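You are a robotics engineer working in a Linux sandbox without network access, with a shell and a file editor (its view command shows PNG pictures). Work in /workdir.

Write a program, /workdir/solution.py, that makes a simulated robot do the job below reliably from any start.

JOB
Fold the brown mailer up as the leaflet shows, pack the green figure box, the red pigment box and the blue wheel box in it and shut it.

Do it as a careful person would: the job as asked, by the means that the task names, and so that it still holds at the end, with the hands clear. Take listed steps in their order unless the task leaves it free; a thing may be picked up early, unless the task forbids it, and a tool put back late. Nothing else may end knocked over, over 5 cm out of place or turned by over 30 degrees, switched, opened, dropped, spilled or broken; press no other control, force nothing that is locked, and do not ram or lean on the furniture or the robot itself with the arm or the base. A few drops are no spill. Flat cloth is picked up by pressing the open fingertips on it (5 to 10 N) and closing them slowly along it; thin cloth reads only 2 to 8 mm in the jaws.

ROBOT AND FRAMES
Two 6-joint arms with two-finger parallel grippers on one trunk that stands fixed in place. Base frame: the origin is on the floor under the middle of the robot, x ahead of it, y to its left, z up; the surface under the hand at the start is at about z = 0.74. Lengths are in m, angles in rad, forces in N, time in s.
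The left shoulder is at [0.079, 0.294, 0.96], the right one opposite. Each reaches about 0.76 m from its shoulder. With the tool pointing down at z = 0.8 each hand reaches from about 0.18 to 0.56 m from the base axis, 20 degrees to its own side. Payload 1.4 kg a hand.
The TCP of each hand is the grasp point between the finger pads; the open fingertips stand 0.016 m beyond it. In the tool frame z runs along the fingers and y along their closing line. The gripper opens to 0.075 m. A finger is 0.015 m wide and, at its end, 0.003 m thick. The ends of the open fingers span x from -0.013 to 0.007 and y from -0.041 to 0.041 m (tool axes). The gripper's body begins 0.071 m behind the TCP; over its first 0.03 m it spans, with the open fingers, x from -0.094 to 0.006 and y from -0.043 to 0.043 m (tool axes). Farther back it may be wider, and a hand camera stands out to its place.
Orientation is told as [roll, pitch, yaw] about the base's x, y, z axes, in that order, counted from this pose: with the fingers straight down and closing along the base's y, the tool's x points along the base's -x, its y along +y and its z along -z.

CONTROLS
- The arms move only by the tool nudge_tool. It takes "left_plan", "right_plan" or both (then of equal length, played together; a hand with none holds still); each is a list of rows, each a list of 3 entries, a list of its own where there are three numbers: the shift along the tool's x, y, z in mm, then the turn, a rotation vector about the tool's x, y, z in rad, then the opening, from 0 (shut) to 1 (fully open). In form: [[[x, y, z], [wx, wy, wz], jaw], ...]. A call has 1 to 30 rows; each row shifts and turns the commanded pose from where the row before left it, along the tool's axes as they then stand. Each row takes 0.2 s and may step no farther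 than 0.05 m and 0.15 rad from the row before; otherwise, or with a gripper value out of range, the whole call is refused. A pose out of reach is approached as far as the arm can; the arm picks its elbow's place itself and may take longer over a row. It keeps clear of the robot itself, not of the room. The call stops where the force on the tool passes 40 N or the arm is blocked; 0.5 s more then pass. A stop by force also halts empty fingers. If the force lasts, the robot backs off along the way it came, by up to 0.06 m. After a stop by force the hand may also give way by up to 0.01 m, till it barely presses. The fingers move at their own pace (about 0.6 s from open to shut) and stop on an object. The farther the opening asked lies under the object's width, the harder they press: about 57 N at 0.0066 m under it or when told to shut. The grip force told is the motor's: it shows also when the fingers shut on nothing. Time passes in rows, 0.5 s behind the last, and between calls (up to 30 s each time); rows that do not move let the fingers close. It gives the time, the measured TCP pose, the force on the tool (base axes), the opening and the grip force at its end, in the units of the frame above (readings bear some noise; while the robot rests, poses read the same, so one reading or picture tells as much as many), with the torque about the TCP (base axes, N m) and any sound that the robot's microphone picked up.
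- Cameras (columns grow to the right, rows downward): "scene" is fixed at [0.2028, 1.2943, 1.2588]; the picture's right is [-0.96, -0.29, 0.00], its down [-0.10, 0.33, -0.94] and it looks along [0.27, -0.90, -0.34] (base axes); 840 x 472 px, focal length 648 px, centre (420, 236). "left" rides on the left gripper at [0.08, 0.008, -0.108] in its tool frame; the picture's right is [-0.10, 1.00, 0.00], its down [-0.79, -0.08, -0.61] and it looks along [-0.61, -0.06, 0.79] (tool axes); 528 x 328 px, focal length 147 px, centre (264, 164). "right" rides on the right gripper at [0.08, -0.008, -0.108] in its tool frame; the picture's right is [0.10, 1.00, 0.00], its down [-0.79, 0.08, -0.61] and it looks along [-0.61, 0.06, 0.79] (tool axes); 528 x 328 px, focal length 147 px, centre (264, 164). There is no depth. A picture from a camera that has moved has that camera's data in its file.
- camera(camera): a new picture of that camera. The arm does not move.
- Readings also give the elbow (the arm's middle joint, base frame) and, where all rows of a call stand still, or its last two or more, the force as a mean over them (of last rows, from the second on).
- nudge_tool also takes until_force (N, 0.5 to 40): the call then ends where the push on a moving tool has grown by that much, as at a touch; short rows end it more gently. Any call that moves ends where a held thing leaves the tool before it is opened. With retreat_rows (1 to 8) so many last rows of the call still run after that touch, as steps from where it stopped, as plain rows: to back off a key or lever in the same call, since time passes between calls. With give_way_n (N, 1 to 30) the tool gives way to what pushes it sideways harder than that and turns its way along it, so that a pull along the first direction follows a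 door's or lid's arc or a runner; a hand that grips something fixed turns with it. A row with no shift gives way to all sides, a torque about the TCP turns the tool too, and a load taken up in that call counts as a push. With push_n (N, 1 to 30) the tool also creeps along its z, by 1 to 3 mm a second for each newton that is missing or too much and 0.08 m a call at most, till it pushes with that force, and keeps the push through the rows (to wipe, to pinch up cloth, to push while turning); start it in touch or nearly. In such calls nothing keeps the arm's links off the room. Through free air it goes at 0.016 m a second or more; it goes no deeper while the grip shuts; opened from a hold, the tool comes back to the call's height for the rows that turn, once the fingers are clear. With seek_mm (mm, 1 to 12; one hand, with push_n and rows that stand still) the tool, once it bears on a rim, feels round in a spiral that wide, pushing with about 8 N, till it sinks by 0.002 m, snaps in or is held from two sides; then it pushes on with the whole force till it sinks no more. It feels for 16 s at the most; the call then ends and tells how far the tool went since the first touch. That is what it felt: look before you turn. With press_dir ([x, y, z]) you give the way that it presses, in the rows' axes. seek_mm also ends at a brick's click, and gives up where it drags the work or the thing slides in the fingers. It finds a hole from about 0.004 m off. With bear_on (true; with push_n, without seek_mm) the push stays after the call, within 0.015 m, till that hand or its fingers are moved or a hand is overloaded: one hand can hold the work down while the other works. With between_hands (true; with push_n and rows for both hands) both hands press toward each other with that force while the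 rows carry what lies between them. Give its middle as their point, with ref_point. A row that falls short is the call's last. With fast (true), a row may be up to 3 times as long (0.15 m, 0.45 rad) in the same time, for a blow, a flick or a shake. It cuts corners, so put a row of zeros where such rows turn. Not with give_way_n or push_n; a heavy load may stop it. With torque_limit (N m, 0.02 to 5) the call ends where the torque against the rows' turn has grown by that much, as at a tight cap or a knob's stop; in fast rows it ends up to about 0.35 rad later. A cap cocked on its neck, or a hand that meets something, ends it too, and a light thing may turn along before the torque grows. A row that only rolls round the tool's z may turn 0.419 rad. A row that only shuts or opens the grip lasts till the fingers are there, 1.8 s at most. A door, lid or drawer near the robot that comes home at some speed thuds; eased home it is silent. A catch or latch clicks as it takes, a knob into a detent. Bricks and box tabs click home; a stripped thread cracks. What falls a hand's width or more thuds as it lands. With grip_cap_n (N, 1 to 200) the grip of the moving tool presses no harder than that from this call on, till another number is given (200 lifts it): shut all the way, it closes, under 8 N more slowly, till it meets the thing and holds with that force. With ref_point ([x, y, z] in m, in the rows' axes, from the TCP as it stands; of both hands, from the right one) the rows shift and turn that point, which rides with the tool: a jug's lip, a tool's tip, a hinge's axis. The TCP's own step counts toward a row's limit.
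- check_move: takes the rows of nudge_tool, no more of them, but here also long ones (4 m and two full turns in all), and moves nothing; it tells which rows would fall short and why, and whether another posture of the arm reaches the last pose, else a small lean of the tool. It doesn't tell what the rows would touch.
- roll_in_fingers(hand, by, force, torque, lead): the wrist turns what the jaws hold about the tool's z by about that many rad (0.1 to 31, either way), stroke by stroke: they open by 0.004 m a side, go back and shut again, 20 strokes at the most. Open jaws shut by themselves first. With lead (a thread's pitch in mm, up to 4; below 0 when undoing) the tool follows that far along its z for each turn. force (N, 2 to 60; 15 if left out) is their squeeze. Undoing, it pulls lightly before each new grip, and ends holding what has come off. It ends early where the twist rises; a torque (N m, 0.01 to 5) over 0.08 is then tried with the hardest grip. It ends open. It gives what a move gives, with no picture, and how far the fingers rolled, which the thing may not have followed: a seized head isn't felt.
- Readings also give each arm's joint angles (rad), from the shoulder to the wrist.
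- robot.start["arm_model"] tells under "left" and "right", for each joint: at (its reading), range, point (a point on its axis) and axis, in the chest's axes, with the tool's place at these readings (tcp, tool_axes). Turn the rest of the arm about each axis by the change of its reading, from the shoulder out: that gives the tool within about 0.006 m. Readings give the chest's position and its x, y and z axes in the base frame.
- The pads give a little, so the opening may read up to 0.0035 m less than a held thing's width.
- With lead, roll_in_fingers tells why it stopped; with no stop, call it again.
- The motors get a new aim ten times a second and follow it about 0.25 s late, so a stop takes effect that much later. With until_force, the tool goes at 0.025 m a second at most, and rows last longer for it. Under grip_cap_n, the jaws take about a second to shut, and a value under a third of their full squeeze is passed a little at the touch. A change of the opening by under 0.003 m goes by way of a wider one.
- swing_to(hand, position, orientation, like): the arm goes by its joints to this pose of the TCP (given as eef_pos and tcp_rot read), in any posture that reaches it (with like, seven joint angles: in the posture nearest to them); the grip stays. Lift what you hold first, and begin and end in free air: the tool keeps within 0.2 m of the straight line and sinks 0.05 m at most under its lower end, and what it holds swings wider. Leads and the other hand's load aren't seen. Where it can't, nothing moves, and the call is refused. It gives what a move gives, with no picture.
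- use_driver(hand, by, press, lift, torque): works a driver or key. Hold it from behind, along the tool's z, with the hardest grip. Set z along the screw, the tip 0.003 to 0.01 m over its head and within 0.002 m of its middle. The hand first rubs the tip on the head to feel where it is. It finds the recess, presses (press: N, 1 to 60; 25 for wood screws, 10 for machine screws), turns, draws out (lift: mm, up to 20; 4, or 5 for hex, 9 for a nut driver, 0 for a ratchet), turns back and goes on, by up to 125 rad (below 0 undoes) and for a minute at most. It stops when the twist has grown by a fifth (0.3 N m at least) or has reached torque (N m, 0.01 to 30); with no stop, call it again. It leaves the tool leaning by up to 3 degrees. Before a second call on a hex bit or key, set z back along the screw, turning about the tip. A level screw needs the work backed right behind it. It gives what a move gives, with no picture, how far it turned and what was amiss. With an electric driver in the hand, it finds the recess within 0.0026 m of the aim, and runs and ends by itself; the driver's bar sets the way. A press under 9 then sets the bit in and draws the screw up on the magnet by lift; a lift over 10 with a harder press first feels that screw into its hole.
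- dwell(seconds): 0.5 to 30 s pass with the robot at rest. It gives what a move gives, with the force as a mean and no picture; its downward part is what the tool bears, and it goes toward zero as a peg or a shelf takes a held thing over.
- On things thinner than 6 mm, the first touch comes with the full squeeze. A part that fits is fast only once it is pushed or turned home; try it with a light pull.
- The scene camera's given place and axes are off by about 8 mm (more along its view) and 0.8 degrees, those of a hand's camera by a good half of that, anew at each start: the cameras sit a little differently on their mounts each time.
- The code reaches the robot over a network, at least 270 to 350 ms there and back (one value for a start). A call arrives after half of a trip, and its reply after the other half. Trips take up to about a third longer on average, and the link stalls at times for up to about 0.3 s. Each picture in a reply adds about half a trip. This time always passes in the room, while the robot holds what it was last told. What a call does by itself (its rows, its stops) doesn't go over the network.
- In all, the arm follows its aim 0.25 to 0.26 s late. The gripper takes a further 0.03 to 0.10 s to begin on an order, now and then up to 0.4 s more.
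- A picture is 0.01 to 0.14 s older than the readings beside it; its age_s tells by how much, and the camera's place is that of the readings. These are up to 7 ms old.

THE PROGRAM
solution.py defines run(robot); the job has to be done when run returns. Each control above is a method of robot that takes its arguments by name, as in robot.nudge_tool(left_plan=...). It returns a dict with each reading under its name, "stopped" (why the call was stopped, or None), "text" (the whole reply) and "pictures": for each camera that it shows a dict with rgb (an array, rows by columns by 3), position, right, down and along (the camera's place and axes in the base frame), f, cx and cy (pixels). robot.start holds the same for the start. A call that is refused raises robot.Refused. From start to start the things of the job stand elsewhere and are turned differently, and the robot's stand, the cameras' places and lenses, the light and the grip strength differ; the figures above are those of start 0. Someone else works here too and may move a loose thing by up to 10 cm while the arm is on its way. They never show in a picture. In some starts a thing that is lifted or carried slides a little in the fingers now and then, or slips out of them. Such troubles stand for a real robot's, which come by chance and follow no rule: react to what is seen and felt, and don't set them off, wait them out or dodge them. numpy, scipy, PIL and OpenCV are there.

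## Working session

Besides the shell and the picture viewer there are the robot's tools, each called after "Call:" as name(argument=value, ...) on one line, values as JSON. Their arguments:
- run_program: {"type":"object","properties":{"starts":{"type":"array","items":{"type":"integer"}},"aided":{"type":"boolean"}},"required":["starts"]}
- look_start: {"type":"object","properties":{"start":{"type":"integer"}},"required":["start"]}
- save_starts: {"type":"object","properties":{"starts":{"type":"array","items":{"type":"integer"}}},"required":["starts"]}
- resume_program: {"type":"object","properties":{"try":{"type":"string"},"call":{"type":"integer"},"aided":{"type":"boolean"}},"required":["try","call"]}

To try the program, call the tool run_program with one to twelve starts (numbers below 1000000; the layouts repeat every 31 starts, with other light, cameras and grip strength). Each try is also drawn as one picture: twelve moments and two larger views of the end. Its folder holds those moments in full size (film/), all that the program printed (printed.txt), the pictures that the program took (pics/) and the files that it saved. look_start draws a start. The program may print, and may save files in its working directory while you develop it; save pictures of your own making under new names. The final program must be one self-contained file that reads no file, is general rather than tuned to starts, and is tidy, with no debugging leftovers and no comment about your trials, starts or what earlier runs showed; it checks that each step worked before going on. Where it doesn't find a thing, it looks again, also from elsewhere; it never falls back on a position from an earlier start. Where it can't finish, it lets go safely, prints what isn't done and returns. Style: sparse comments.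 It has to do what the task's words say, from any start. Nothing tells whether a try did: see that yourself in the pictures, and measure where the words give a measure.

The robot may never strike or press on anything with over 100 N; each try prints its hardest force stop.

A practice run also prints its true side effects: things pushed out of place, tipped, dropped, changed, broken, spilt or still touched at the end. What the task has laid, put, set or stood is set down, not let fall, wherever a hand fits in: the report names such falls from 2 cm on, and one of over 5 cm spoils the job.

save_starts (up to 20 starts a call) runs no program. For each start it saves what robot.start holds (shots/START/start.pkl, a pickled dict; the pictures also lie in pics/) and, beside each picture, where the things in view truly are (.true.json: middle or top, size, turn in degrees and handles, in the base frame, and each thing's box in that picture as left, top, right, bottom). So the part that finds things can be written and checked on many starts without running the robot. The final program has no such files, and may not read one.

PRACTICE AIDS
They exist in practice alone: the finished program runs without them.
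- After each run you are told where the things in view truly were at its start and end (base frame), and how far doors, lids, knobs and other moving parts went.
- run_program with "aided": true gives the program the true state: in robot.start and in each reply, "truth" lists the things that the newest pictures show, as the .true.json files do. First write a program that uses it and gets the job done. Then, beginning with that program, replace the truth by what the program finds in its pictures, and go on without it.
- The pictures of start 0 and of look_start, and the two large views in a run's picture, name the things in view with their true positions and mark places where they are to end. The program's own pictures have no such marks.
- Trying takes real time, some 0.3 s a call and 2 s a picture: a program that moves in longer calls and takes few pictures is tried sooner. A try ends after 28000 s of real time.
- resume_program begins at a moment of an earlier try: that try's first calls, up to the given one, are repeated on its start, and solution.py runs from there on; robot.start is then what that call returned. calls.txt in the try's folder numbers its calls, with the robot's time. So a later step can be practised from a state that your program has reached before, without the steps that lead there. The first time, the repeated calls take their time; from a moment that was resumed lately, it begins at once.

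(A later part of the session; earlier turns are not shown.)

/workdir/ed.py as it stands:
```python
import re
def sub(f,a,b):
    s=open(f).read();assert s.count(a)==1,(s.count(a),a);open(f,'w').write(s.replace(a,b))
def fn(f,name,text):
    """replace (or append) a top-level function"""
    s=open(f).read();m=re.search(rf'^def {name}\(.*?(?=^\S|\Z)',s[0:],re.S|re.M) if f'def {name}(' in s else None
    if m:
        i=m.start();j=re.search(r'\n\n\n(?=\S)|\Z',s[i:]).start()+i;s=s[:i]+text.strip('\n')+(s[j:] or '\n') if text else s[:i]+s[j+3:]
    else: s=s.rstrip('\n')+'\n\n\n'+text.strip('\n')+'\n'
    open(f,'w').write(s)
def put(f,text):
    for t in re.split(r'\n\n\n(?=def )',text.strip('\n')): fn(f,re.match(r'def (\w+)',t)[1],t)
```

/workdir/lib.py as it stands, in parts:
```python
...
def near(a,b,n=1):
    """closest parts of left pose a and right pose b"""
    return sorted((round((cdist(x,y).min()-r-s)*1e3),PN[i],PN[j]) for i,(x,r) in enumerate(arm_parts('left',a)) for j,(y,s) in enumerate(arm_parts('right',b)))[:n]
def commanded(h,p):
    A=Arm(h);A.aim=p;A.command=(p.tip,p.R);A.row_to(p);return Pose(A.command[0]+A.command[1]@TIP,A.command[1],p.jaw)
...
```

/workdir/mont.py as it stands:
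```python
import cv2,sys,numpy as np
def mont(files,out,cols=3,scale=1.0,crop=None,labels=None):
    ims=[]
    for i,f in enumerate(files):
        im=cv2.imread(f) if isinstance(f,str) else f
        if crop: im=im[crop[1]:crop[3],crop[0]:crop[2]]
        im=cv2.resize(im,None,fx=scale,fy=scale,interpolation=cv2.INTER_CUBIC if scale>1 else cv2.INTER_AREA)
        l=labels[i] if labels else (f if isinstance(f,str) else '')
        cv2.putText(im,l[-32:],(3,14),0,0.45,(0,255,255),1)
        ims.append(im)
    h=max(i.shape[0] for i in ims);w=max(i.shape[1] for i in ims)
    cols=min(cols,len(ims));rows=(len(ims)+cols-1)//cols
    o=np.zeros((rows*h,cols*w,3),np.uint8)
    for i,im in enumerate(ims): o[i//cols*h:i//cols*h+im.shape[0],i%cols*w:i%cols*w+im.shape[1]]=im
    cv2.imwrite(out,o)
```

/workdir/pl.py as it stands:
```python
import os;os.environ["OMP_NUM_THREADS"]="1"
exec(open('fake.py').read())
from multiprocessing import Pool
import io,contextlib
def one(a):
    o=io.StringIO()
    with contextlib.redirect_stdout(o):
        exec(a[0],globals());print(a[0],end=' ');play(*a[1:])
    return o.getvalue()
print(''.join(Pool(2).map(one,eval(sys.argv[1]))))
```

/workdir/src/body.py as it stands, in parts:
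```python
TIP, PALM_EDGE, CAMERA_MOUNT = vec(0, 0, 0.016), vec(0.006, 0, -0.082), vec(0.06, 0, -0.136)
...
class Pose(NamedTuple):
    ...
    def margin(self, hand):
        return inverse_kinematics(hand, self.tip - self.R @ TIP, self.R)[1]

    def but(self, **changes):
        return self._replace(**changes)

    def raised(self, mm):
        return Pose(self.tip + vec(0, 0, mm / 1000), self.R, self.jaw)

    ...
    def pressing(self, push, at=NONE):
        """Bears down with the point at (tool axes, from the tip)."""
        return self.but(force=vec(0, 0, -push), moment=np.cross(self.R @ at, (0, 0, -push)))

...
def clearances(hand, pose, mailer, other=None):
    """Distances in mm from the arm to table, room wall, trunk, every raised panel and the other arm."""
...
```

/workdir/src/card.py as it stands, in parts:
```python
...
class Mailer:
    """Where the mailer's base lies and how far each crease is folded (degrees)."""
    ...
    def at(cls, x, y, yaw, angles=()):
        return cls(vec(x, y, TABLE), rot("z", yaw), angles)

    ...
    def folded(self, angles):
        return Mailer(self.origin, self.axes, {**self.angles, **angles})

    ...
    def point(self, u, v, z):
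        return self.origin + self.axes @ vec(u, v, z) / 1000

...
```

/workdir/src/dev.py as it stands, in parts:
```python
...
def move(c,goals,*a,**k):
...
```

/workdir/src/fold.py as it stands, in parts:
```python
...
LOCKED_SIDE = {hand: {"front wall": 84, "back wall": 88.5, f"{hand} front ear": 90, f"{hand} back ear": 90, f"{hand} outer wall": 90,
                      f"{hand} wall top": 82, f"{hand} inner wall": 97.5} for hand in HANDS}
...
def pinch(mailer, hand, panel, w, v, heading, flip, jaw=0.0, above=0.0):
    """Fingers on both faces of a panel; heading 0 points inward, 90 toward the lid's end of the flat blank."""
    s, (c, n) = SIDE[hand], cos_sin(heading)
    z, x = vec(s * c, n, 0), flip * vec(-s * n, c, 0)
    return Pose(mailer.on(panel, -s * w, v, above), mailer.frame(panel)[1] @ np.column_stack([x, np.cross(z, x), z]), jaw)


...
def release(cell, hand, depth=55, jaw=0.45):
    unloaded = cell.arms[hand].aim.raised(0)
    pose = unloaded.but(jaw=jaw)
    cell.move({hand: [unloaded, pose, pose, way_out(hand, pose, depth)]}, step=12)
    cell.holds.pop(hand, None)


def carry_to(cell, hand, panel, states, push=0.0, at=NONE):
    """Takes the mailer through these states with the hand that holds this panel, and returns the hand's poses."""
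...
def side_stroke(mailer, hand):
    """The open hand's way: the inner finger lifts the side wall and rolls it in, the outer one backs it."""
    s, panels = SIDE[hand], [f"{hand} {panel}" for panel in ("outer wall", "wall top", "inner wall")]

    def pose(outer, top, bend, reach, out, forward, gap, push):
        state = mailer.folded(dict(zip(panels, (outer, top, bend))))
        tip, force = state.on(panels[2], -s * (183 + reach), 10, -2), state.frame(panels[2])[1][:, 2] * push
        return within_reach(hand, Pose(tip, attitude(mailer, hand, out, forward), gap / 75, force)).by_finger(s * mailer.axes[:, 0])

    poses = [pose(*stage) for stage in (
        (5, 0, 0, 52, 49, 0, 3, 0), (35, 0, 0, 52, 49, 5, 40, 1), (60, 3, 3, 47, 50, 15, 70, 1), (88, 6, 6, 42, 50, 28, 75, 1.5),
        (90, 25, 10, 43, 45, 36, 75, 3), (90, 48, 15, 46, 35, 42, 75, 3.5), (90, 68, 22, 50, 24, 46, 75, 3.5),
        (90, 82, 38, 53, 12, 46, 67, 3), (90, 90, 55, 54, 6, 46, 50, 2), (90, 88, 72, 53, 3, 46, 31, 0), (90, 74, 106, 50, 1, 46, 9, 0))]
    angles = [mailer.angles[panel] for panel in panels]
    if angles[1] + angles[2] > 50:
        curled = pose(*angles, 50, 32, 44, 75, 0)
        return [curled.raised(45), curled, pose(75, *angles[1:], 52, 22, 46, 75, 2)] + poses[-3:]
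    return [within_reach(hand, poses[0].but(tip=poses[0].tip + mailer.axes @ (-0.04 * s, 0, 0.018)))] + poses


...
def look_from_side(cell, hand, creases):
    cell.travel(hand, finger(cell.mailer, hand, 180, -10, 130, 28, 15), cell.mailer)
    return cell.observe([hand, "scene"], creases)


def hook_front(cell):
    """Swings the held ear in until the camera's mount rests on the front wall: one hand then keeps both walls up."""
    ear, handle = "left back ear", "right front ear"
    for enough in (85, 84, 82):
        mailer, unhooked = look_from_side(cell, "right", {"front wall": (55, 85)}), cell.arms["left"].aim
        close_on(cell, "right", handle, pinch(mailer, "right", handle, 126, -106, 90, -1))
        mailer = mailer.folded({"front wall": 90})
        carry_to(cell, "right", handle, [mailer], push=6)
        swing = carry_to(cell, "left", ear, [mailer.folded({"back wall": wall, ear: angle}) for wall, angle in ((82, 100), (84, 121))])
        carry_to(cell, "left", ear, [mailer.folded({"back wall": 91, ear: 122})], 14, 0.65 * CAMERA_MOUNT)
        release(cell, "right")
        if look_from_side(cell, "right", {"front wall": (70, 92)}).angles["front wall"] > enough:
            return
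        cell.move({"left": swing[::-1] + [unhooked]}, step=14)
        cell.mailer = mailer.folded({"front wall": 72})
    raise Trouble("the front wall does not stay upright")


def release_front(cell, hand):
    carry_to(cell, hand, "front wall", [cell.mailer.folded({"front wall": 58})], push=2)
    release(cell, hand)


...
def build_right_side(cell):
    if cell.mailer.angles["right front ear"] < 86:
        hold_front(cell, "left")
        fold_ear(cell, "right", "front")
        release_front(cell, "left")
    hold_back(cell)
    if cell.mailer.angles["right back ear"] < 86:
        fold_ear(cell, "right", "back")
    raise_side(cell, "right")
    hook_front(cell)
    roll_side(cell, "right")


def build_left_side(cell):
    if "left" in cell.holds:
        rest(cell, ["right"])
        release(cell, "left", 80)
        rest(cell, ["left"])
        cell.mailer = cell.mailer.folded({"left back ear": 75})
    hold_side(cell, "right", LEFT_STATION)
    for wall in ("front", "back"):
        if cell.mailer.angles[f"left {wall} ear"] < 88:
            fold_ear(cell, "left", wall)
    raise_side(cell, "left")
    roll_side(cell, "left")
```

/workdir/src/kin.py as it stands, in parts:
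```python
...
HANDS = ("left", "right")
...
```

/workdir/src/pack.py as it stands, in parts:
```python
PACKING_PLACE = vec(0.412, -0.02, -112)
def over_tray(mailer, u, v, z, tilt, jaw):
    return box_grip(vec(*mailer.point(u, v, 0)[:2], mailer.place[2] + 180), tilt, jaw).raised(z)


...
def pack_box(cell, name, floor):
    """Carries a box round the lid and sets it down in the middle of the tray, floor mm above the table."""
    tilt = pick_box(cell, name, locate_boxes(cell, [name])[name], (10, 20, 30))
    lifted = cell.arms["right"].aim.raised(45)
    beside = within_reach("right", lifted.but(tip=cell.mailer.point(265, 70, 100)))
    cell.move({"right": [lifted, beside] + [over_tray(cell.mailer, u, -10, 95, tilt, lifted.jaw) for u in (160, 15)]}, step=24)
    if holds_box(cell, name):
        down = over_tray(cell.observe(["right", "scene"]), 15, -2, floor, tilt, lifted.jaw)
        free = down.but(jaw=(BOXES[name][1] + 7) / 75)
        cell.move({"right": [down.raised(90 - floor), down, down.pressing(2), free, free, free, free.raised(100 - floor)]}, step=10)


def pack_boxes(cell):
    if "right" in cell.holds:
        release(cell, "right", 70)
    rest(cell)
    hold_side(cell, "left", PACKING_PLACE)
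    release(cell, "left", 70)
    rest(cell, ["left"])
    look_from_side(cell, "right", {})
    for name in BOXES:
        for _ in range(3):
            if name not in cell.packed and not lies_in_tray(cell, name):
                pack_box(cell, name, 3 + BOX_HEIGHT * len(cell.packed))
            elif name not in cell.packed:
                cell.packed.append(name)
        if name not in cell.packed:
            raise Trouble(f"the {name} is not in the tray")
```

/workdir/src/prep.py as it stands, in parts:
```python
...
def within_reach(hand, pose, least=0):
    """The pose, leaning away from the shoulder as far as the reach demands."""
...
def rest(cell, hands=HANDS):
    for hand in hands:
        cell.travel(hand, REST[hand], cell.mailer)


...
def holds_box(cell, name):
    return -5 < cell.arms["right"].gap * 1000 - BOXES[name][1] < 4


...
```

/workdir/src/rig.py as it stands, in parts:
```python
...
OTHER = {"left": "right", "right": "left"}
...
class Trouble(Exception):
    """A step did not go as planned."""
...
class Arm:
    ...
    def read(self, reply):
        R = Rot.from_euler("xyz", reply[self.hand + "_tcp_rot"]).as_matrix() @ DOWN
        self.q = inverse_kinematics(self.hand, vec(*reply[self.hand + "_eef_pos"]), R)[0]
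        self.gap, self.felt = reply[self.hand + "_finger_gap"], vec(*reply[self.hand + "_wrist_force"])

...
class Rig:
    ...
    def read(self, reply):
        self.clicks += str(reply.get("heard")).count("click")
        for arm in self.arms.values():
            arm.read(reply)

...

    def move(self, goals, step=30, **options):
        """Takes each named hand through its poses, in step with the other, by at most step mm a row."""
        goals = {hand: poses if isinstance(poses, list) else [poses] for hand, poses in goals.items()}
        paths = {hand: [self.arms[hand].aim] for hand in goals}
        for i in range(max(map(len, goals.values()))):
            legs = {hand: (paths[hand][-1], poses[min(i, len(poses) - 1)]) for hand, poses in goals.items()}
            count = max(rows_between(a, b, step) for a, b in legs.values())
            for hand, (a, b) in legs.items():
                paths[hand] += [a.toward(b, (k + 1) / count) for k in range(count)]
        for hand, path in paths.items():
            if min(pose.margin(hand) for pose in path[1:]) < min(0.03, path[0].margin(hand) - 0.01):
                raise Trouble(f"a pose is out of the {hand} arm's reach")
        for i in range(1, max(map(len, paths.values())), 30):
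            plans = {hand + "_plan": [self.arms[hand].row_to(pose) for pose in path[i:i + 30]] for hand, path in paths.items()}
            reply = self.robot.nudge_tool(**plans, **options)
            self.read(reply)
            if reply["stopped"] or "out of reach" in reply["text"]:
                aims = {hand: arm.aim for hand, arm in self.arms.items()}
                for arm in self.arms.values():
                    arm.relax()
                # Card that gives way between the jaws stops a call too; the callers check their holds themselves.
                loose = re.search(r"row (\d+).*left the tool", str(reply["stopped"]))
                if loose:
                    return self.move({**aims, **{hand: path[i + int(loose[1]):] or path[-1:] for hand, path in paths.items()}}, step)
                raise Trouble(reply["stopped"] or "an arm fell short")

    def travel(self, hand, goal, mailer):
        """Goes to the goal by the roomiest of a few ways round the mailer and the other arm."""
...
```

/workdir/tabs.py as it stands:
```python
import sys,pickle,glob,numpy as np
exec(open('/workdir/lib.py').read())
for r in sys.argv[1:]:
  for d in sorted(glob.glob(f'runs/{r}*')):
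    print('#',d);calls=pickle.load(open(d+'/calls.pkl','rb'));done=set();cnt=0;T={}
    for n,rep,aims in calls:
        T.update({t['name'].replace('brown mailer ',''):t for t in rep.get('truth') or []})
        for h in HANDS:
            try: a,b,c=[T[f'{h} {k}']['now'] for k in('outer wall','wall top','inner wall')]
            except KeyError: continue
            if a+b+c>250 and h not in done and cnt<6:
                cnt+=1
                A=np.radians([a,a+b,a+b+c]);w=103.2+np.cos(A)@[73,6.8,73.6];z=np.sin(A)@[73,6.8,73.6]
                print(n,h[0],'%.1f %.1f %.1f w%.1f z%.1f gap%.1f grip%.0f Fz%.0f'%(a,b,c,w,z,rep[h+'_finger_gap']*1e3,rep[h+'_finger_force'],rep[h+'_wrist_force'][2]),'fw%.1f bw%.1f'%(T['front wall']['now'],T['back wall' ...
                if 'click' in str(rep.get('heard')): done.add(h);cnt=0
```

View /workdir/v/a.png

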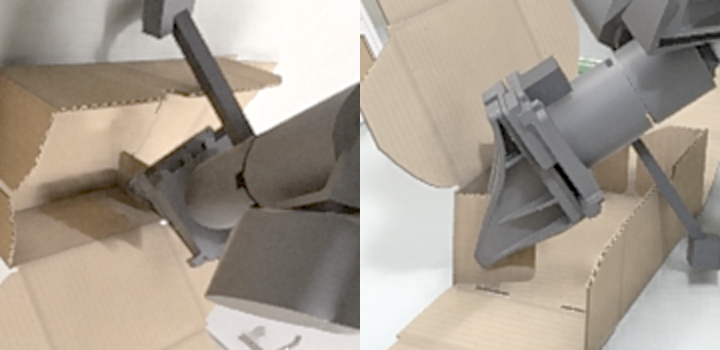

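```bash
cd /workdir && python - <<'E'
from ed import *
put('src/fold.py','''
def seat_tabs(cell, hand):
    """Presses the clamped wall down with the palm, harder and harder until its tabs click into their slots."""
    pose, holding = cell.arms[hand].aim, cell.arms[OTHER[hand]].aim
    try:
        for push in (5, 13, 19, 23, 26, 28):
            if cell.clicks < 2 and (push < 10 or cell.arms[hand].gap < 0.0105):
                cell.move({hand: [pose.pressing(push, PALM_EDGE)] * 2}, step=4)
        cell.move({hand: [cell.arms[hand].aim.but(jaw=0.2)] * 3})
    except Trouble:
        cell.move({OTHER[hand]: holding})


def roll_side(cell, hand):
    mailer = look_from_side(cell, hand, {f"{hand} outer wall": (10, 60)})
    stroke = side_stroke(mailer, hand)
    cell.travel(hand, stroke[0], mailer)
    cell.mailer = mailer.folded({f"{hand} {panel}": 48 for panel in ("outer wall", "wall top", "inner wall")})
    cell.clicks = 0
    for way in [stroke] + [[pose.raised(mm) for pose in stroke[-2:]] for mm in (4, 8, 1)]:
        cell.move({hand: [cell.arms[hand].aim.raised(0)] + way + way[-1:]}, step=7)
        if cell.arms[hand].gap < 0.015:
            seat_tabs(cell, hand)
        if cell.clicks:
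            cell.mailer = mailer.folded(LOCKED_SIDE[hand])
            cell.locked |= set(LOCKED_SIDE[hand])
            return release(cell, hand, 70)
    raise Trouble(f"the {hand} wall's tabs did not click home")
''')
sub('src/fold.py','(90, 74, 106, 50, 1, 46, 9, 0)','(90, 74, 106, 46, 1, 46, 9, 0)')
E
./x 'roll_side(c,"right");chain(c,6,10,tries=3)' -r 092_start105:roll_sider;  awk '/== 7 /{f=1} /== 8 /{f=0} f' runs/092_start101/log.txt | cut -c1-150 | head -40
```

```text
resume 092_start105 298
== 7 317 t741.1
release R83,-22,102 e1,-1,-1 F-1,1,-1 g34 M:454,2,-89,0
 est-true -15.5,0.6,-0.9 rwt+5 s0.74
close_on L-100,-1,41 e0,-1,-1 F-0,-1,-0 g8.7 
carry_to L-71,10,41 e-1,-1,-1 F-0,-0,0 g8.7 M:431,-19,-110,0
hold_side L-100,1,41 e-0,1,-1 F-0,-0,10 g8.7 
release L-100,-35,104 e-0,0,1 F-1,1,-0 g34 
 est-true -13.2,1.0,-0.2 rwt+5 riw-5 s0.73
pick_box R349,5,55 e1,-2,-0 F0,1,-1 g53 GRE:315,-343,799,-127,0
pack_box R349,5,55 e1,-2,-0 F0,1,-1 g53 
TROUBLE 342 a pose is out of the right arm's reach pack_box
## t 431,-19,-111
put_box_back R350,5,3 e1,-2,-2 F-1,0,-0 g75 GRE:314,-343,748,-127,0
release L-280,-189,297 e1,-0,1 F-1,-0,1 
release R347,8,66 e-1,1,1 F-0,0,-1 g75 
== take_stock 348 t822.2
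 est-true -15.8,2.6,-0.1 rwt+5 riw-5 s0.77
 est-true -12.7,2.7,-0.3 rwt+5 riw-5 s0.77
 est-true -14.0,1.2,-0.1 rwt+5 riw-5 s0.72
 est-true -14.4,0.4,-0.5 rwt+5 s0.73
close_on L-101,-0,41 e-1,-0,-1 F1,-1,-1 g8.7 liw:99
carry_to L-98,-0,41 e-1,3,-1 F-1,2,3 g8.7 
hold_side L-100,4,42 e0,4,-0 F-0,3,10 g8.7 
release L-103,-35,101 e-3,0,-2 F-0,2,-1 g34 lwt:80
 est-true -13.2,2.0,-1.0 rwt+5 riw-5 s0.74
pick_box R350,8,53 e-1,-1,-2 F0,1,-1 g53 GRE:311,-342,798,-127,1
pack_box R16,-12,97 e1,-2,-3 F2,0,-1 g53 GRE:416,-27,842,-115,1
 est-true -15.0,4.6,-1.1 rwt+5 riw-5 s0.62
pack_box R17,-2,102 e2,-0,-3 F-1,-0,-1 g62 GRE:421,-27,751,-115,0
pick_box R284,123,52 e-1,-2,-3 F0,1,-2 g49 RED:436,-323,796,-1,0
 TXT stopped in row 7 (right hand): the held thing left the tool; the commanded pose is now the measured one
pack_box L-270,-170,240 e0,-0,0 F0,-0,1 R17,-7,99 e2,3,-1 F1,-1,0 g41 RED:440,-324,748,-2,0
pack_box R17,-7,99 e2,3,-1 F1,-1,0 g41 
pick_box R285,126,53 e1,-2,-2 F-0,-1,-1 g50 RED:438,-324,797,-2,0
pack_box R16,-10,98 e1,0,-2 F2,-1,-1 g49 RED:414,-29,843,66,1
 est-true -15.2,4.7,-1.1 rwt+5 riw-5 s0.64
pack_box R16,-1,104 e1,1,-1 F-1,1,-0 g57 RED:420,-31,767,66,0
pick_box R246,224,51 e2,-1,-4 F-0,-1,-1 g44 BLU:548,-325,795,180,1
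pack_box R18,-9,100 e3,1,-0 F1,-2,0 g44 BLU:415,-27,845,-112,1
 est-true -15.4,5.1,-1.2 rwt+5 riw-5 s0.64
```

Call:
resume_program(try="092_start105", call=298, aided=true)

```text
start 105: the program ran to its end; ended at 1162 s after 192 calls; force stops 0; side effects: none; picture: runs/094_start105/film.png
truly, at the start (base frame, m): brown mailer middle [0.484, 0.221, 0.741], turned 61.0 degrees; green figure box middle [0.332, -0.22, 0.748], turned 78.0 degrees; brown mailer inside top [0.481, 0.223, 0.743], turned 61.0 degrees; red pigment box middle [0.32, -0.04, 0.748], turned 157.0 degrees; blue wheel box middle [0.544, -0.147, 0.748], turned 93.0 degrees; brown mailer left back ear middle [0.338, 0.156, 0.741], turned to 0.0 degrees (shut 90.0, open 0.0); brown mailer left inner wall middle [0.378, 0.029, 0.741], turned to 0.0 degrees (shut 90.0, open 0.0); brown mailer left lid wing middle [0.256, 0.211, 0.741], turned to 0.0 degrees (shut 90.0, open 0.0); brown mailer left outer wall middle [0.417, 0.099, 0.741], turned to 0.0 degrees (shut 90.0, open 0.0); brown mailer left wall top middle [0.397, 0.064, 0.741], turned to 0.0 degrees (shut 90.0, open 0.0); brown mailer back wall middle [0.398, 0.269, 0.741], turned to -0.0 degrees (shut 90.0, open 0.0); brown mailer lid middle [0.314, 0.315, 0.741], turned to -0.0 degrees (shut 90.0, open 0.0); brown mailer tuck flap middle [0.233, 0.36, 0.741], turned to -0.0 degrees (shut 90.0, open 0.0); brown mailer left front ear middle [0.507, 0.063, 0.741], turned to -0.0 degrees (shut 90.0, open 0.0); brown mailer front wall middle [0.57, 0.174, 0.741], turned to 0.0 degrees (shut 90.0, open 0.0); brown mailer right lid wing middle [0.372, 0.42, 0.741], turned to 0.0 degrees (shut 90.0, open 0.0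)
truly, at the end (base frame, m): brown mailer middle [0.414, 0.005, 0.741], turned -91.0 degrees; brown mailer right wall top middle [0.413, -0.095, 0.815], turned to 82.8 degrees (shut 90.0, open 0.0); brown mailer right outer wall middle [0.413, -0.098, 0.778], turned to 89.7 degrees (shut 90.0, open 0.0); brown mailer right inner wall middle [0.413, -0.091, 0.779], turned to 96.6 degrees (shut 90.0, open 0.0); brown mailer left wall top middle [0.415, 0.105, 0.815], turned to 83.5 degrees (shut 90.0, open 0.0); brown mailer lid middle [0.414, 0.005, 0.812], turned to 91.2 degrees (shut 90.0, open 0.0); brown mailer left front ear middle [0.377, 0.105, 0.779], turned to 89.8 degrees (shut 90.0, open 0.0); brown mailer left outer wall middle [0.415, 0.109, 0.778], turned to 89.7 degrees (shut 90.0, open 0.0); brown mailer left lid wing middle [0.416, 0.097, 0.785], turned to 89.2 degrees (shut 90.0, open 0.0); brown mailer left inner wall middle [0.415, 0.101, 0.779], turned to 95.9 degrees (shut 90.0, open 0.0); brown mailer front wall middle [0.349, 0.006, 0.778], turned to 83.8 degrees (shut 90.0, open 0.0); brown mailer tuck flap middle [0.355, 0.006, 0.777], turned to 88.4 degrees (shut 90.0, open 0.0); brown mailer back wall middle [0.475, 0.004, 0.778], turned to 91.0 degrees (shut 90.0, open 0.0)
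truly, parts that move: brown mailer left back ear turns from 90 (shut) to 0 (open) degrees: 0 at the start, -9.7 to 119 on the way, 89.5 at the end; brown mailer left inner wall turns from 90 (shut) to 0 (open) degrees: 0 at the start, 0 to 110.2 on the way, 95.9 at the end; brown mailer left lid wing turns from 90 (shut) to 0 (open) degrees: 0 at the start, 0 to 154.9 on the way, 89.2 at the end; brown mailer left outer wall turns from 90 (shut) to 0 (open) degrees: 0 at the start, -0.1 to 90.2 on the way, 89.7 at the end; brown mailer left wall top turns from 90 (shut) to 0 (open) degrees: 0 at the start, -0.2 to 84.8 on the way, 83.5 at the end; brown mailer back wall turns from 90 (shut) to 0 (open) degrees: -0 at the start, -0.1 to 147.1 on the way, 91 at the end; brown mailer lid turns from 90 (shut) to 0 (open) degrees: -0 at the start, -57.8 to 91.2 on the way, 91.2 at the end; brown mailer tuck flap turns from 90 (shut) to 0 (open) degrees: -0 at the start, -2.7 to 113.8 on the way, 88.4 at the end
```

```bash
cd /workdir && ./sm; python tabs.py 094
```

```text
# runs/094_start105
 TXT stopped in row 1 (right hand): the held thing left the tool; the commanded pose is now the measured one
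 TXT heard: click, click
 TXT heard: click, click
6 451,15,-90 fw:84 bw:89 l:-28 lfe:90 lbe:90 low:90 lwt:85 liw:95 rfe:90 rbe:90 rlw:4 row:90 rwt:84 riw:96
7 421,-9,-110
8 419,5,-90 l:0 tf:52 llw:88 rlw:88
9 414,5,-91 l:91 tf:88
# runs/094_start105
304 r 90.0 70.3 109.8 w96.9 z1.7 gap9.2 grip12 Fz-3 fw86.3 bw91.1 89.6 89.6 
305 r 90.0 70.3 109.8 w96.9 z1.7 gap9.2 grip11 Fz0 fw86.3 bw91.1 89.6 89.6 
306 r 90.0 70.3 109.8 w96.9 z1.7 gap9.2 grip11 Fz7 fw86.3 bw91.1 89.6 89.6 
307 r 90.0 70.3 109.7 w96.8 z1.7 gap9.2 grip11 Fz12 fw86.3 bw91.1 89.6 89.6 
308 r 90.0 70.5 109.5 w96.8 z1.7 gap9.2 grip11 Fz15 fw86.3 bw91.1 89.6 89.6 
309 r 90.0 68.3 111.7 w96.9 z1.9 gap9.4 grip5 Fz0 fw86.3 bw91.0 89.6 89.6 
```

```bash
cd /workdir && sed -i 's/cnt<6/cnt<12/' tabs.py; python tabs.py 094 | tail -n +7; head -16 runs/094*/log.txt | cut -c1-130;  awk '/== 9 /{f=1} f' runs/094*/log.txt | sed -E 's/ (GRE|RED|BLU):[^ ]*//g' | cut -c1-150; awk '/== 9 /{f=1} f' runs/092_start101/log.txt | sed -E 's/ (GRE|RED|BLU):[^ ]*//g' | cut -c1-150
```

```text
309 r 90.0 68.3 111.7 w96.9 z1.9 gap9.4 grip5 Fz0 fw86.3 bw91.0 89.6 89.6 
310 r 89.9 81.2 99.1 w96.9 z0.5 gap9.6 grip6 Fz21 fw86.3 bw90.2 89.6 89.6 click, click
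359 l 90.0 69.8 110.2 w96.8 z1.7 gap9.2 grip10 Fz-2 fw84.1 bw89.2 89.6 89.6 
360 l 90.0 70.0 110.1 w96.9 z1.7 gap9.2 grip9 Fz1 fw84.1 bw89.2 89.6 89.6 
361 l 90.0 70.1 110.0 w96.9 z1.7 gap9.2 grip10 Fz6 fw84.1 bw89.2 89.6 89.6 
362 l 89.9 73.7 106.5 w96.9 z1.3 gap9.2 grip10 Fz11 fw84.1 bw89.2 89.6 89.6 
363 l 89.8 78.5 101.8 w96.9 z0.8 gap9.2 grip9 Fz15 fw84.1 bw89.2 89.5 89.6 
364 l 89.7 80.5 99.8 w96.9 z0.6 gap9.2 grip10 Fz20 fw84.0 bw89.2 89.5 89.6 click, click
start lbe:118 bw:92 l:-29 fw:86 rlw:10 rbe:88 row:30 rfe:92 M:452,77,-87,0 GRE:315,-322,748,1,0 RED:515,-320,748,-179,0 BLU:419,-3
== roll_sider 298 t698.3
 est-true -0.9,-7.4,-1.3 s0.91
roll_side R99,14,34 e-1,4,4 F-2,2,-3 g9.2 row:90 rwt:70 riw:110 rfe:90
seat_tabs R98,14,35 e-1,4,5 F-0,2,0 g9.2 
seat_tabs R97,15,36 e-2,5,6 F-2,2,7 g9.2 
seat_tabs R97,15,35 e-3,5,5 F-1,0,12 g9.2 
seat_tabs R96,16,35 e-3,6,5 F-1,0,15 g9.2 
 TXT stopped in row 1 (right hand): the held thing left the tool; the commanded pose is now the measured one
 TXT heard: click, click
seat_tabs L-87,51,25 e0,4,2 F-0,2,8 g2 R96,13,28 e-3,3,-2 F0,0,21 g9.6 bw:90 rwt:81 riw:99
seat_tabs R96,13,28 e-3,3,-2 F0,0,21 g9.6 
seat_tabs R94,12,28 e-5,2,-2 F-1,1,20 g14 riw:96
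release R101,-46,72 e1,-6,-6 F-1,1,-1 g34 rwt:84
build_left_s R287,-102,236 e0,-2,-4 F-1,2,-0 lbe:111 fw:84 M:468,70,-78,0
release L-56,-16,63 e-1,-6,-4 F1,-1,-1 g34 lbe:70 M:513,63,-56,0
== 9 460 t1096.3
 est-true -1.9,-6.2,-1.4 s0.77
turn_tuck_un R0,-56,162 e0,3,2 F-1,2,2 l:38 tf:67
turn_tuck_un L-1,63,84 e-1,4,-2 F-0,4,3 l:34 tf:73 M:415,5,-91,0
turn_tuck_un L0,61,84 e0,3,-2 F-1,2,3 R0,-62,143 e0,-6,-4 F2,-1,2 l:39 tf:81
turn_tuck_un L0,61,84 e0,3,-1 F-1,5,4 R1,-53,138 e1,-2,-1 F2,-2,2 tf:95
turn_tuck_un L0,61,84 e0,3,-1 F-1,4,3 R1,-46,134 e1,-0,1 F2,-2,3 l:36 tf:107
turn_tuck_un L0,62,84 e0,3,-1 F-1,4,2 R0,-41,132 e0,1,3 F1,-2,3 tf:114
 est-true -2.4,-8.0,-1.2 tf-6 s0.60
shut_lid L6,54,95 e6,2,4 F-1,5,2 R-2,-45,124 e-2,1,2 F1,-2,1 l:41 tf:109
shut_lid L4,39,101 e4,-2,3 F-0,3,4 R-1,-56,103 e-1,-6,-6 F-0,-1,1 l:53 tf:104
shut_lid L3,25,106 e3,-4,4 F0,4,4 R-0,-58,92 e-0,-5,-5 F-0,-2,1 l:59
shut_lid L4,13,106 e4,-5,4 F-1,4,4 R0,-58,81 e0,-3,-3 F-0,-2,0 l:63 tf:107
 est-true -1.8,-9.6,-1.2 s0.66
shut_lid L-1,5,77 e-1,-7,-12 F1,1,3 R-0,-70,103 e-0,-0,1 F-0,1,-1 l:91 tf:88
shut_lid L-1,5,76 e-1,-5,-3 F-1,-1,11 R1,-70,142 e1,0,0 F-0,-0,-1 
lift_off L1,9,118 e1,-1,-1 F-0,0,-0 
 est-true -5.1,-7.0,-1.2 tf-7 s0.72
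## 9 414,5,-91 l:91 tf:88
== 10 490 t1162.1
== end 490 t1162.1
== 9 468 t1112.2
 est-true -14.1,2.1,-1.1 rwt+5 riw-5 s0.72
turn_tuck_un R-1,-55,165 e-1,4,4 F0,1,2 l:38 tf:66
turn_tuck_un L-0,63,84 e-0,4,-2 F0,5,2 
turn_tuck_un L-1,58,82 e-1,-1,-4 F1,5,3 R0,-64,141 e0,-8,-6 F-0,-1,3 l:42 tf:81 M:420,-3,-90,0
turn_tuck_un L-1,58,81 e-1,-1,-4 F-0,4,3 R1,-53,138 e1,-2,-1 F2,-2,3 l:39 tf:98
turn_tuck_un L-0,58,82 e-0,-1,-4 F0,4,3 R-0,-44,136 e-0,1,3 F2,-3,5 l:37 tf:111
turn_tuck_un L-0,58,82 e-0,-1,-4 F-0,4,2 R-0,-42,133 e-0,0,3 F2,-2,4 tf:116
 est-true -12.9,-1.1,-0.6 rwt+5 riw-5 s0.56
shut_lid L3,48,94 e3,-4,3 F1,4,3 R-3,-50,118 e-3,-3,-2 F-0,-2,3 l:48 tf:107
shut_lid L3,36,98 e3,-5,1 F1,3,3 R-1,-56,104 e-1,-5,-4 F-1,-2,1 l:55
shut_lid L3,21,103 e3,-8,2 F-0,3,3 R-1,-58,93 e-1,-4,-4 F-1,-2,1 l:61
shut_lid L2,10,102 e2,-8,1 F1,4,2 R-0,-58,81 e-0,-2,-3 F-2,-3,-0 l:66
 est-true -15.9,-2.8,-0.8 rwt+5 riw-5 s0.70
shut_lid L-3,5,78 e-3,-7,-11 F1,1,2 R0,-69,102 e0,1,0 F1,-0,-1 l:90 tf:90
shut_lid L-3,5,75 e-3,-5,-5 F-2,0,12 R-0,-69,142 e-0,1,0 F0,0,-1 
lift_off L-1,8,117 e-1,-1,-3 F-0,1,-1 
 est-true -16.4,0.6,-0.3 llw-6 rwt+5 riw-5 s0.73
## 9 420,-3,-90 l:91 tf:88
== 10 498 t1179.3
== end 498 t1179.3
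```

```bash
cd /workdir && python - <<'E'
from ed import *
sub('src/fold.py','(90, 74, 106, 46, 1, 46, 9, 0)','(90, 74, 106, 48.5, 1, 46, 9, 0)')
sub('src/fold.py','            return release(cell, hand, 70)\n','            return cell.move({hand: cell.arms[hand].aim.pressing(10, PALM_EDGE)})\n')
sub('src/fold.py','''    roll_side(cell, "right")
''','''    roll_side(cell, "right")
    unhook_front(cell)
    release(cell, "right", 70)
''')
sub('src/fold.py','''    if "left" in cell.holds:
        rest(cell, ["right"])
        release(cell, "left", 80)
        rest(cell, ["left"])
        cell.mailer = cell.mailer.folded({"left back ear": 75})
''','')
sub('src/fold.py','''    roll_side(cell, "left")
''','''    roll_side(cell, "left")
    for hand in HANDS:
        release(cell, hand, 70)
''')
sub('src/fold.py','''def release_front(''','''def unhook_front(cell):
    ear = "left back ear"
    carry_to(cell, "left", ear, [cell.mailer.folded({"back wall": 84, ear: angle}) for angle in (121, 97)])
    release(cell, "left", 80)
    cell.mailer = cell.mailer.folded({"back wall": 88, ear: 72})
    rest(cell, ["left"])


def release_front(''')
sub('src/pack.py','''    if "right" in cell.holds:
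        release(cell, "right", 70)
''','')
sub('src/pack.py','''    lifted = cell.arms["right"].aim.raised(45)
    beside = within_reach("right", lifted.but(tip=cell.mailer.point(265, 70, 100)))
    cell.move({"right": [lifted, beside] + [over_tray(cell.mailer, u, -10, 95, tilt, lifted.jaw) for u in (160, 15)]}, step=24)
''','''    jaw = cell.arms["right"].aim.jaw
    cell.travel("right", within_reach("right", over_tray(cell.mailer, 265, 50, 60, tilt, jaw)), cell.mailer)
    if holds_box(cell, name):
        cell.move({"right": [over_tray(cell.mailer, u, -10, 92, tilt, jaw) for u in (180, 15)]}, step=24)
''')
sub('src/pack.py','floor, tilt, lifted.jaw)','floor, tilt, jaw)')
E
cat > /tmp/t.py <<'E'
exec(open('/workdir/lib.py').read())
M=Mailer.at(*PACKING_PLACE,{**LOCKED_SIDE['left'],**LOCKED_SIDE['right'],'lid':-30})
for t in (10,20,30):
    print([(round(p.margin('right'),2),round(clearances('right',p,M)['trunk']),round(clearances('right',p,M)['room'])) for p in (within_reach('right',over_tray(M,265,50,60,t,.6)),over_tray(M,180,-10,92,t,.6),over_tray(M,160,-10,92,t,.6),over_tray(M,15,-10,92,t,.6))])
E
python /tmp/t.py; timeout 500 python pl.py "[('',(0,0,0),5,7),('',(12,-8,7),5,7)]" 2>&1 | tail -20
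```

```text
[(np.float64(0.9), 147, 15), (np.float64(0.83), 135, 115), (np.float64(0.82), 142, 123), (np.float64(0.63), 168, 202)]
[(np.float64(0.83), 138, -3), (np.float64(0.83), 128, 98), (np.float64(0.88), 135, 107), (np.float64(0.88), 163, 178)]
[(np.float64(0.77), 133, -19), (np.float64(0.7), 121, 83), (np.float64(0.74), 129, 95), (np.float64(1.13), 151, 157)]
 (0, 0, 0)
  5.hook_front arm-11(carry_to)
  5.roll_side arm-13(roll_side)
  5.unhook_fro arm-10(carry_to)
 (12, -8, 7)
  5.hook_front arm-11(carry_to)
  5.roll_side arm-13(roll_side)
  5.unhook_fro arm-10(carry_to)
```

```bash
cd /workdir && sed -i 's/over_tray(cell.mailer, 265, 50, 60, tilt, jaw)/over_tray(cell.mailer, 225, 40, 65, tilt, jaw)/; s/for u in (180, 15)/for u in (170, 15)/' src/pack.py && sed -i 's/within_reach("right", over_tray(cell.mailer, 225, 40, 65, tilt, jaw))/over_tray(cell.mailer, 225, 40, 65, tilt, jaw)/' src/pack.py; cat > /tmp/t.py <<'E'
exec(open('/workdir/lib.py').read())
M=Mailer.at(.46,.07,-87,{'front wall':90,'back wall':84,'right front ear':90,'right back ear':90,'right outer wall':30,'lid':-30})
def L(bw,e): return pinch(M.folded({'back wall':bw,'left back ear':e}),'left','left back ear',114,84,-35,-1)
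for hd,fl,w in ((90,-1,126),(75,-1,126),(60,-1,130),(45,-1,134),(105,-1,126)):
    R=pinch(M,'right','right front ear',w,-106,hd,fl);d=clearances('right',R,M)
    R0=pinch(M.folded({'front wall':72}),'right','right front ear',w,-106,hd,fl,jaw=.5);d0=clearances('right',R0,M.folded({'front wall':72}))
    print(hd,fl,'m%.2f'%R.margin('right'),[near(L(*s),R)[0] for s in ((87,100),(84,121),(91,122))],near(commanded('left',L(91,122).pressing(14,.65*CAMERA_MOUNT)),commanded('right',R.pressing(6)))[0],{k:round(min(v,d0[k])) for k,v in d.items() if min(v,d0[k])<20})
E
python /tmp/t.py
```

```text
90 -1 m0.41 [(78, 'motor', 'motor'), (15, 'motor', 'motor'), (26, 'motor', 'motor')] (29, 'motor', 'palm') {'right front ear': 0, 'right back ear': 20}
75 -1 m-0.30 [(97, 'motor', 'palm'), (34, 'motor', 'motor'), (37, 'motor', 'palm')] (39, 'motor', 'palm') {'back wall': 12, 'lid': 6, 'tuck flap': 15, 'right front ear': 0, 'right back ear': 9, 'right lid wing': 6}
60 -1 m-1.19 [(99, 'motor', 'cam'), (49, 'motor', 'cam'), (41, 'motor', 'cam')] (67, 'motor', 'palm') {'back wall': 1, 'lid': -2, 'right front ear': 0, 'right back ear': 0, 'right lid wing': -5}
45 -1 m-2.06 [(100, 'motor', 'cam'), (42, 'motor', 'cam'), (40, 'motor', 'cam')] (84, 'motor', 'fore') {'back wall': -6, 'lid': 0, 'tuck flap': 19, 'right front ear': 0, 'right back ear': 0, 'right lid wing': -17}
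105 -1 m0.84 [(57, 'motor', 'motor'), (4, 'motor', 'motor'), (11, 'motor', 'motor')] (29, 'motor', 'palm') {'front wall': 12, 'right front ear': 0}
```

```bash
cd /workdir && python - <<'E'
from ed import *
sub('src/fold.py','((82, 100), (84, 121))','((82, 100), (84, 115), (87, 120))')
sub('src/fold.py','handle, 126, -106, 90, -1','handle, 126, -106, 87, -1')
sub('src/fold.py','{"back wall": 84, ear: angle}) for angle in (121, 97)','{"back wall": wall, ear: angle}) for wall, angle in ((88, 120), (85, 112), (84, 97))')
sub('src/rig.py','def move(self, goals, step=30, **options):','def move(self, goals, step=30, patience=3):')
sub('src/rig.py','(**plans, **options)','(**plans)')
sub('src/rig.py','''                if loose:
                    return self.move({**aims, **{hand: path[i + int(loose[1]):] or path[-1:] for hand, path in paths.items()}}, step)
                raise Trouble(reply["stopped"] or "an arm fell short")
''','''                if reply["stopped"] and not loose or not patience:
                    raise Trouble(reply["stopped"] or "an arm fell short")
                done = i + (int(loose[1]) if loose else 30)
                return self.move({**aims, **{hand: path[done:] or path[-1:] for hand, path in paths.items()}}, step, patience - 1)
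''')
E
cat > /tmp/t.py <<'E'
exec(open('/workdir/lib.py').read())
M=Mailer.at(.46,.07,-87,{'front wall':90,'back wall':91,'right front ear':90,'right back ear':90,'right outer wall':30,'lid':-30})
L=pinch(M.folded({'left back ear':120}),'left','left back ear',114,84,-35,-1)
print([near(L,p)[0] for p in side_stroke(M,'right')[-4:]])
Lc=commanded('left',pinch(M.folded({'left back ear':122}),'left','left back ear',114,84,-35,-1).pressing(14,.65*CAMERA_MOUNT))
print([near(Lc,commanded('right',p))[0] for p in side_stroke(M,'right')[-2:]+[side_stroke(M,'right')[-1].pressing(f,PALM_EDGE) for f in (13,19,28)]])
E
python /tmp/t.py; ./x 'chain(c,0,10,tries=3)'
```

```text
[(31, 'motor', 'f3'), (18, 'motor', 'motor'), (11, 'motor', 'motor'), (14, 'motor', 'motor')]
[(21, 'motor', 'palm'), (24, 'motor', 'palm'), (21, 'motor', 'motor'), (24, 'motor', 'motor'), (42, 'motor', 'motor')]
```

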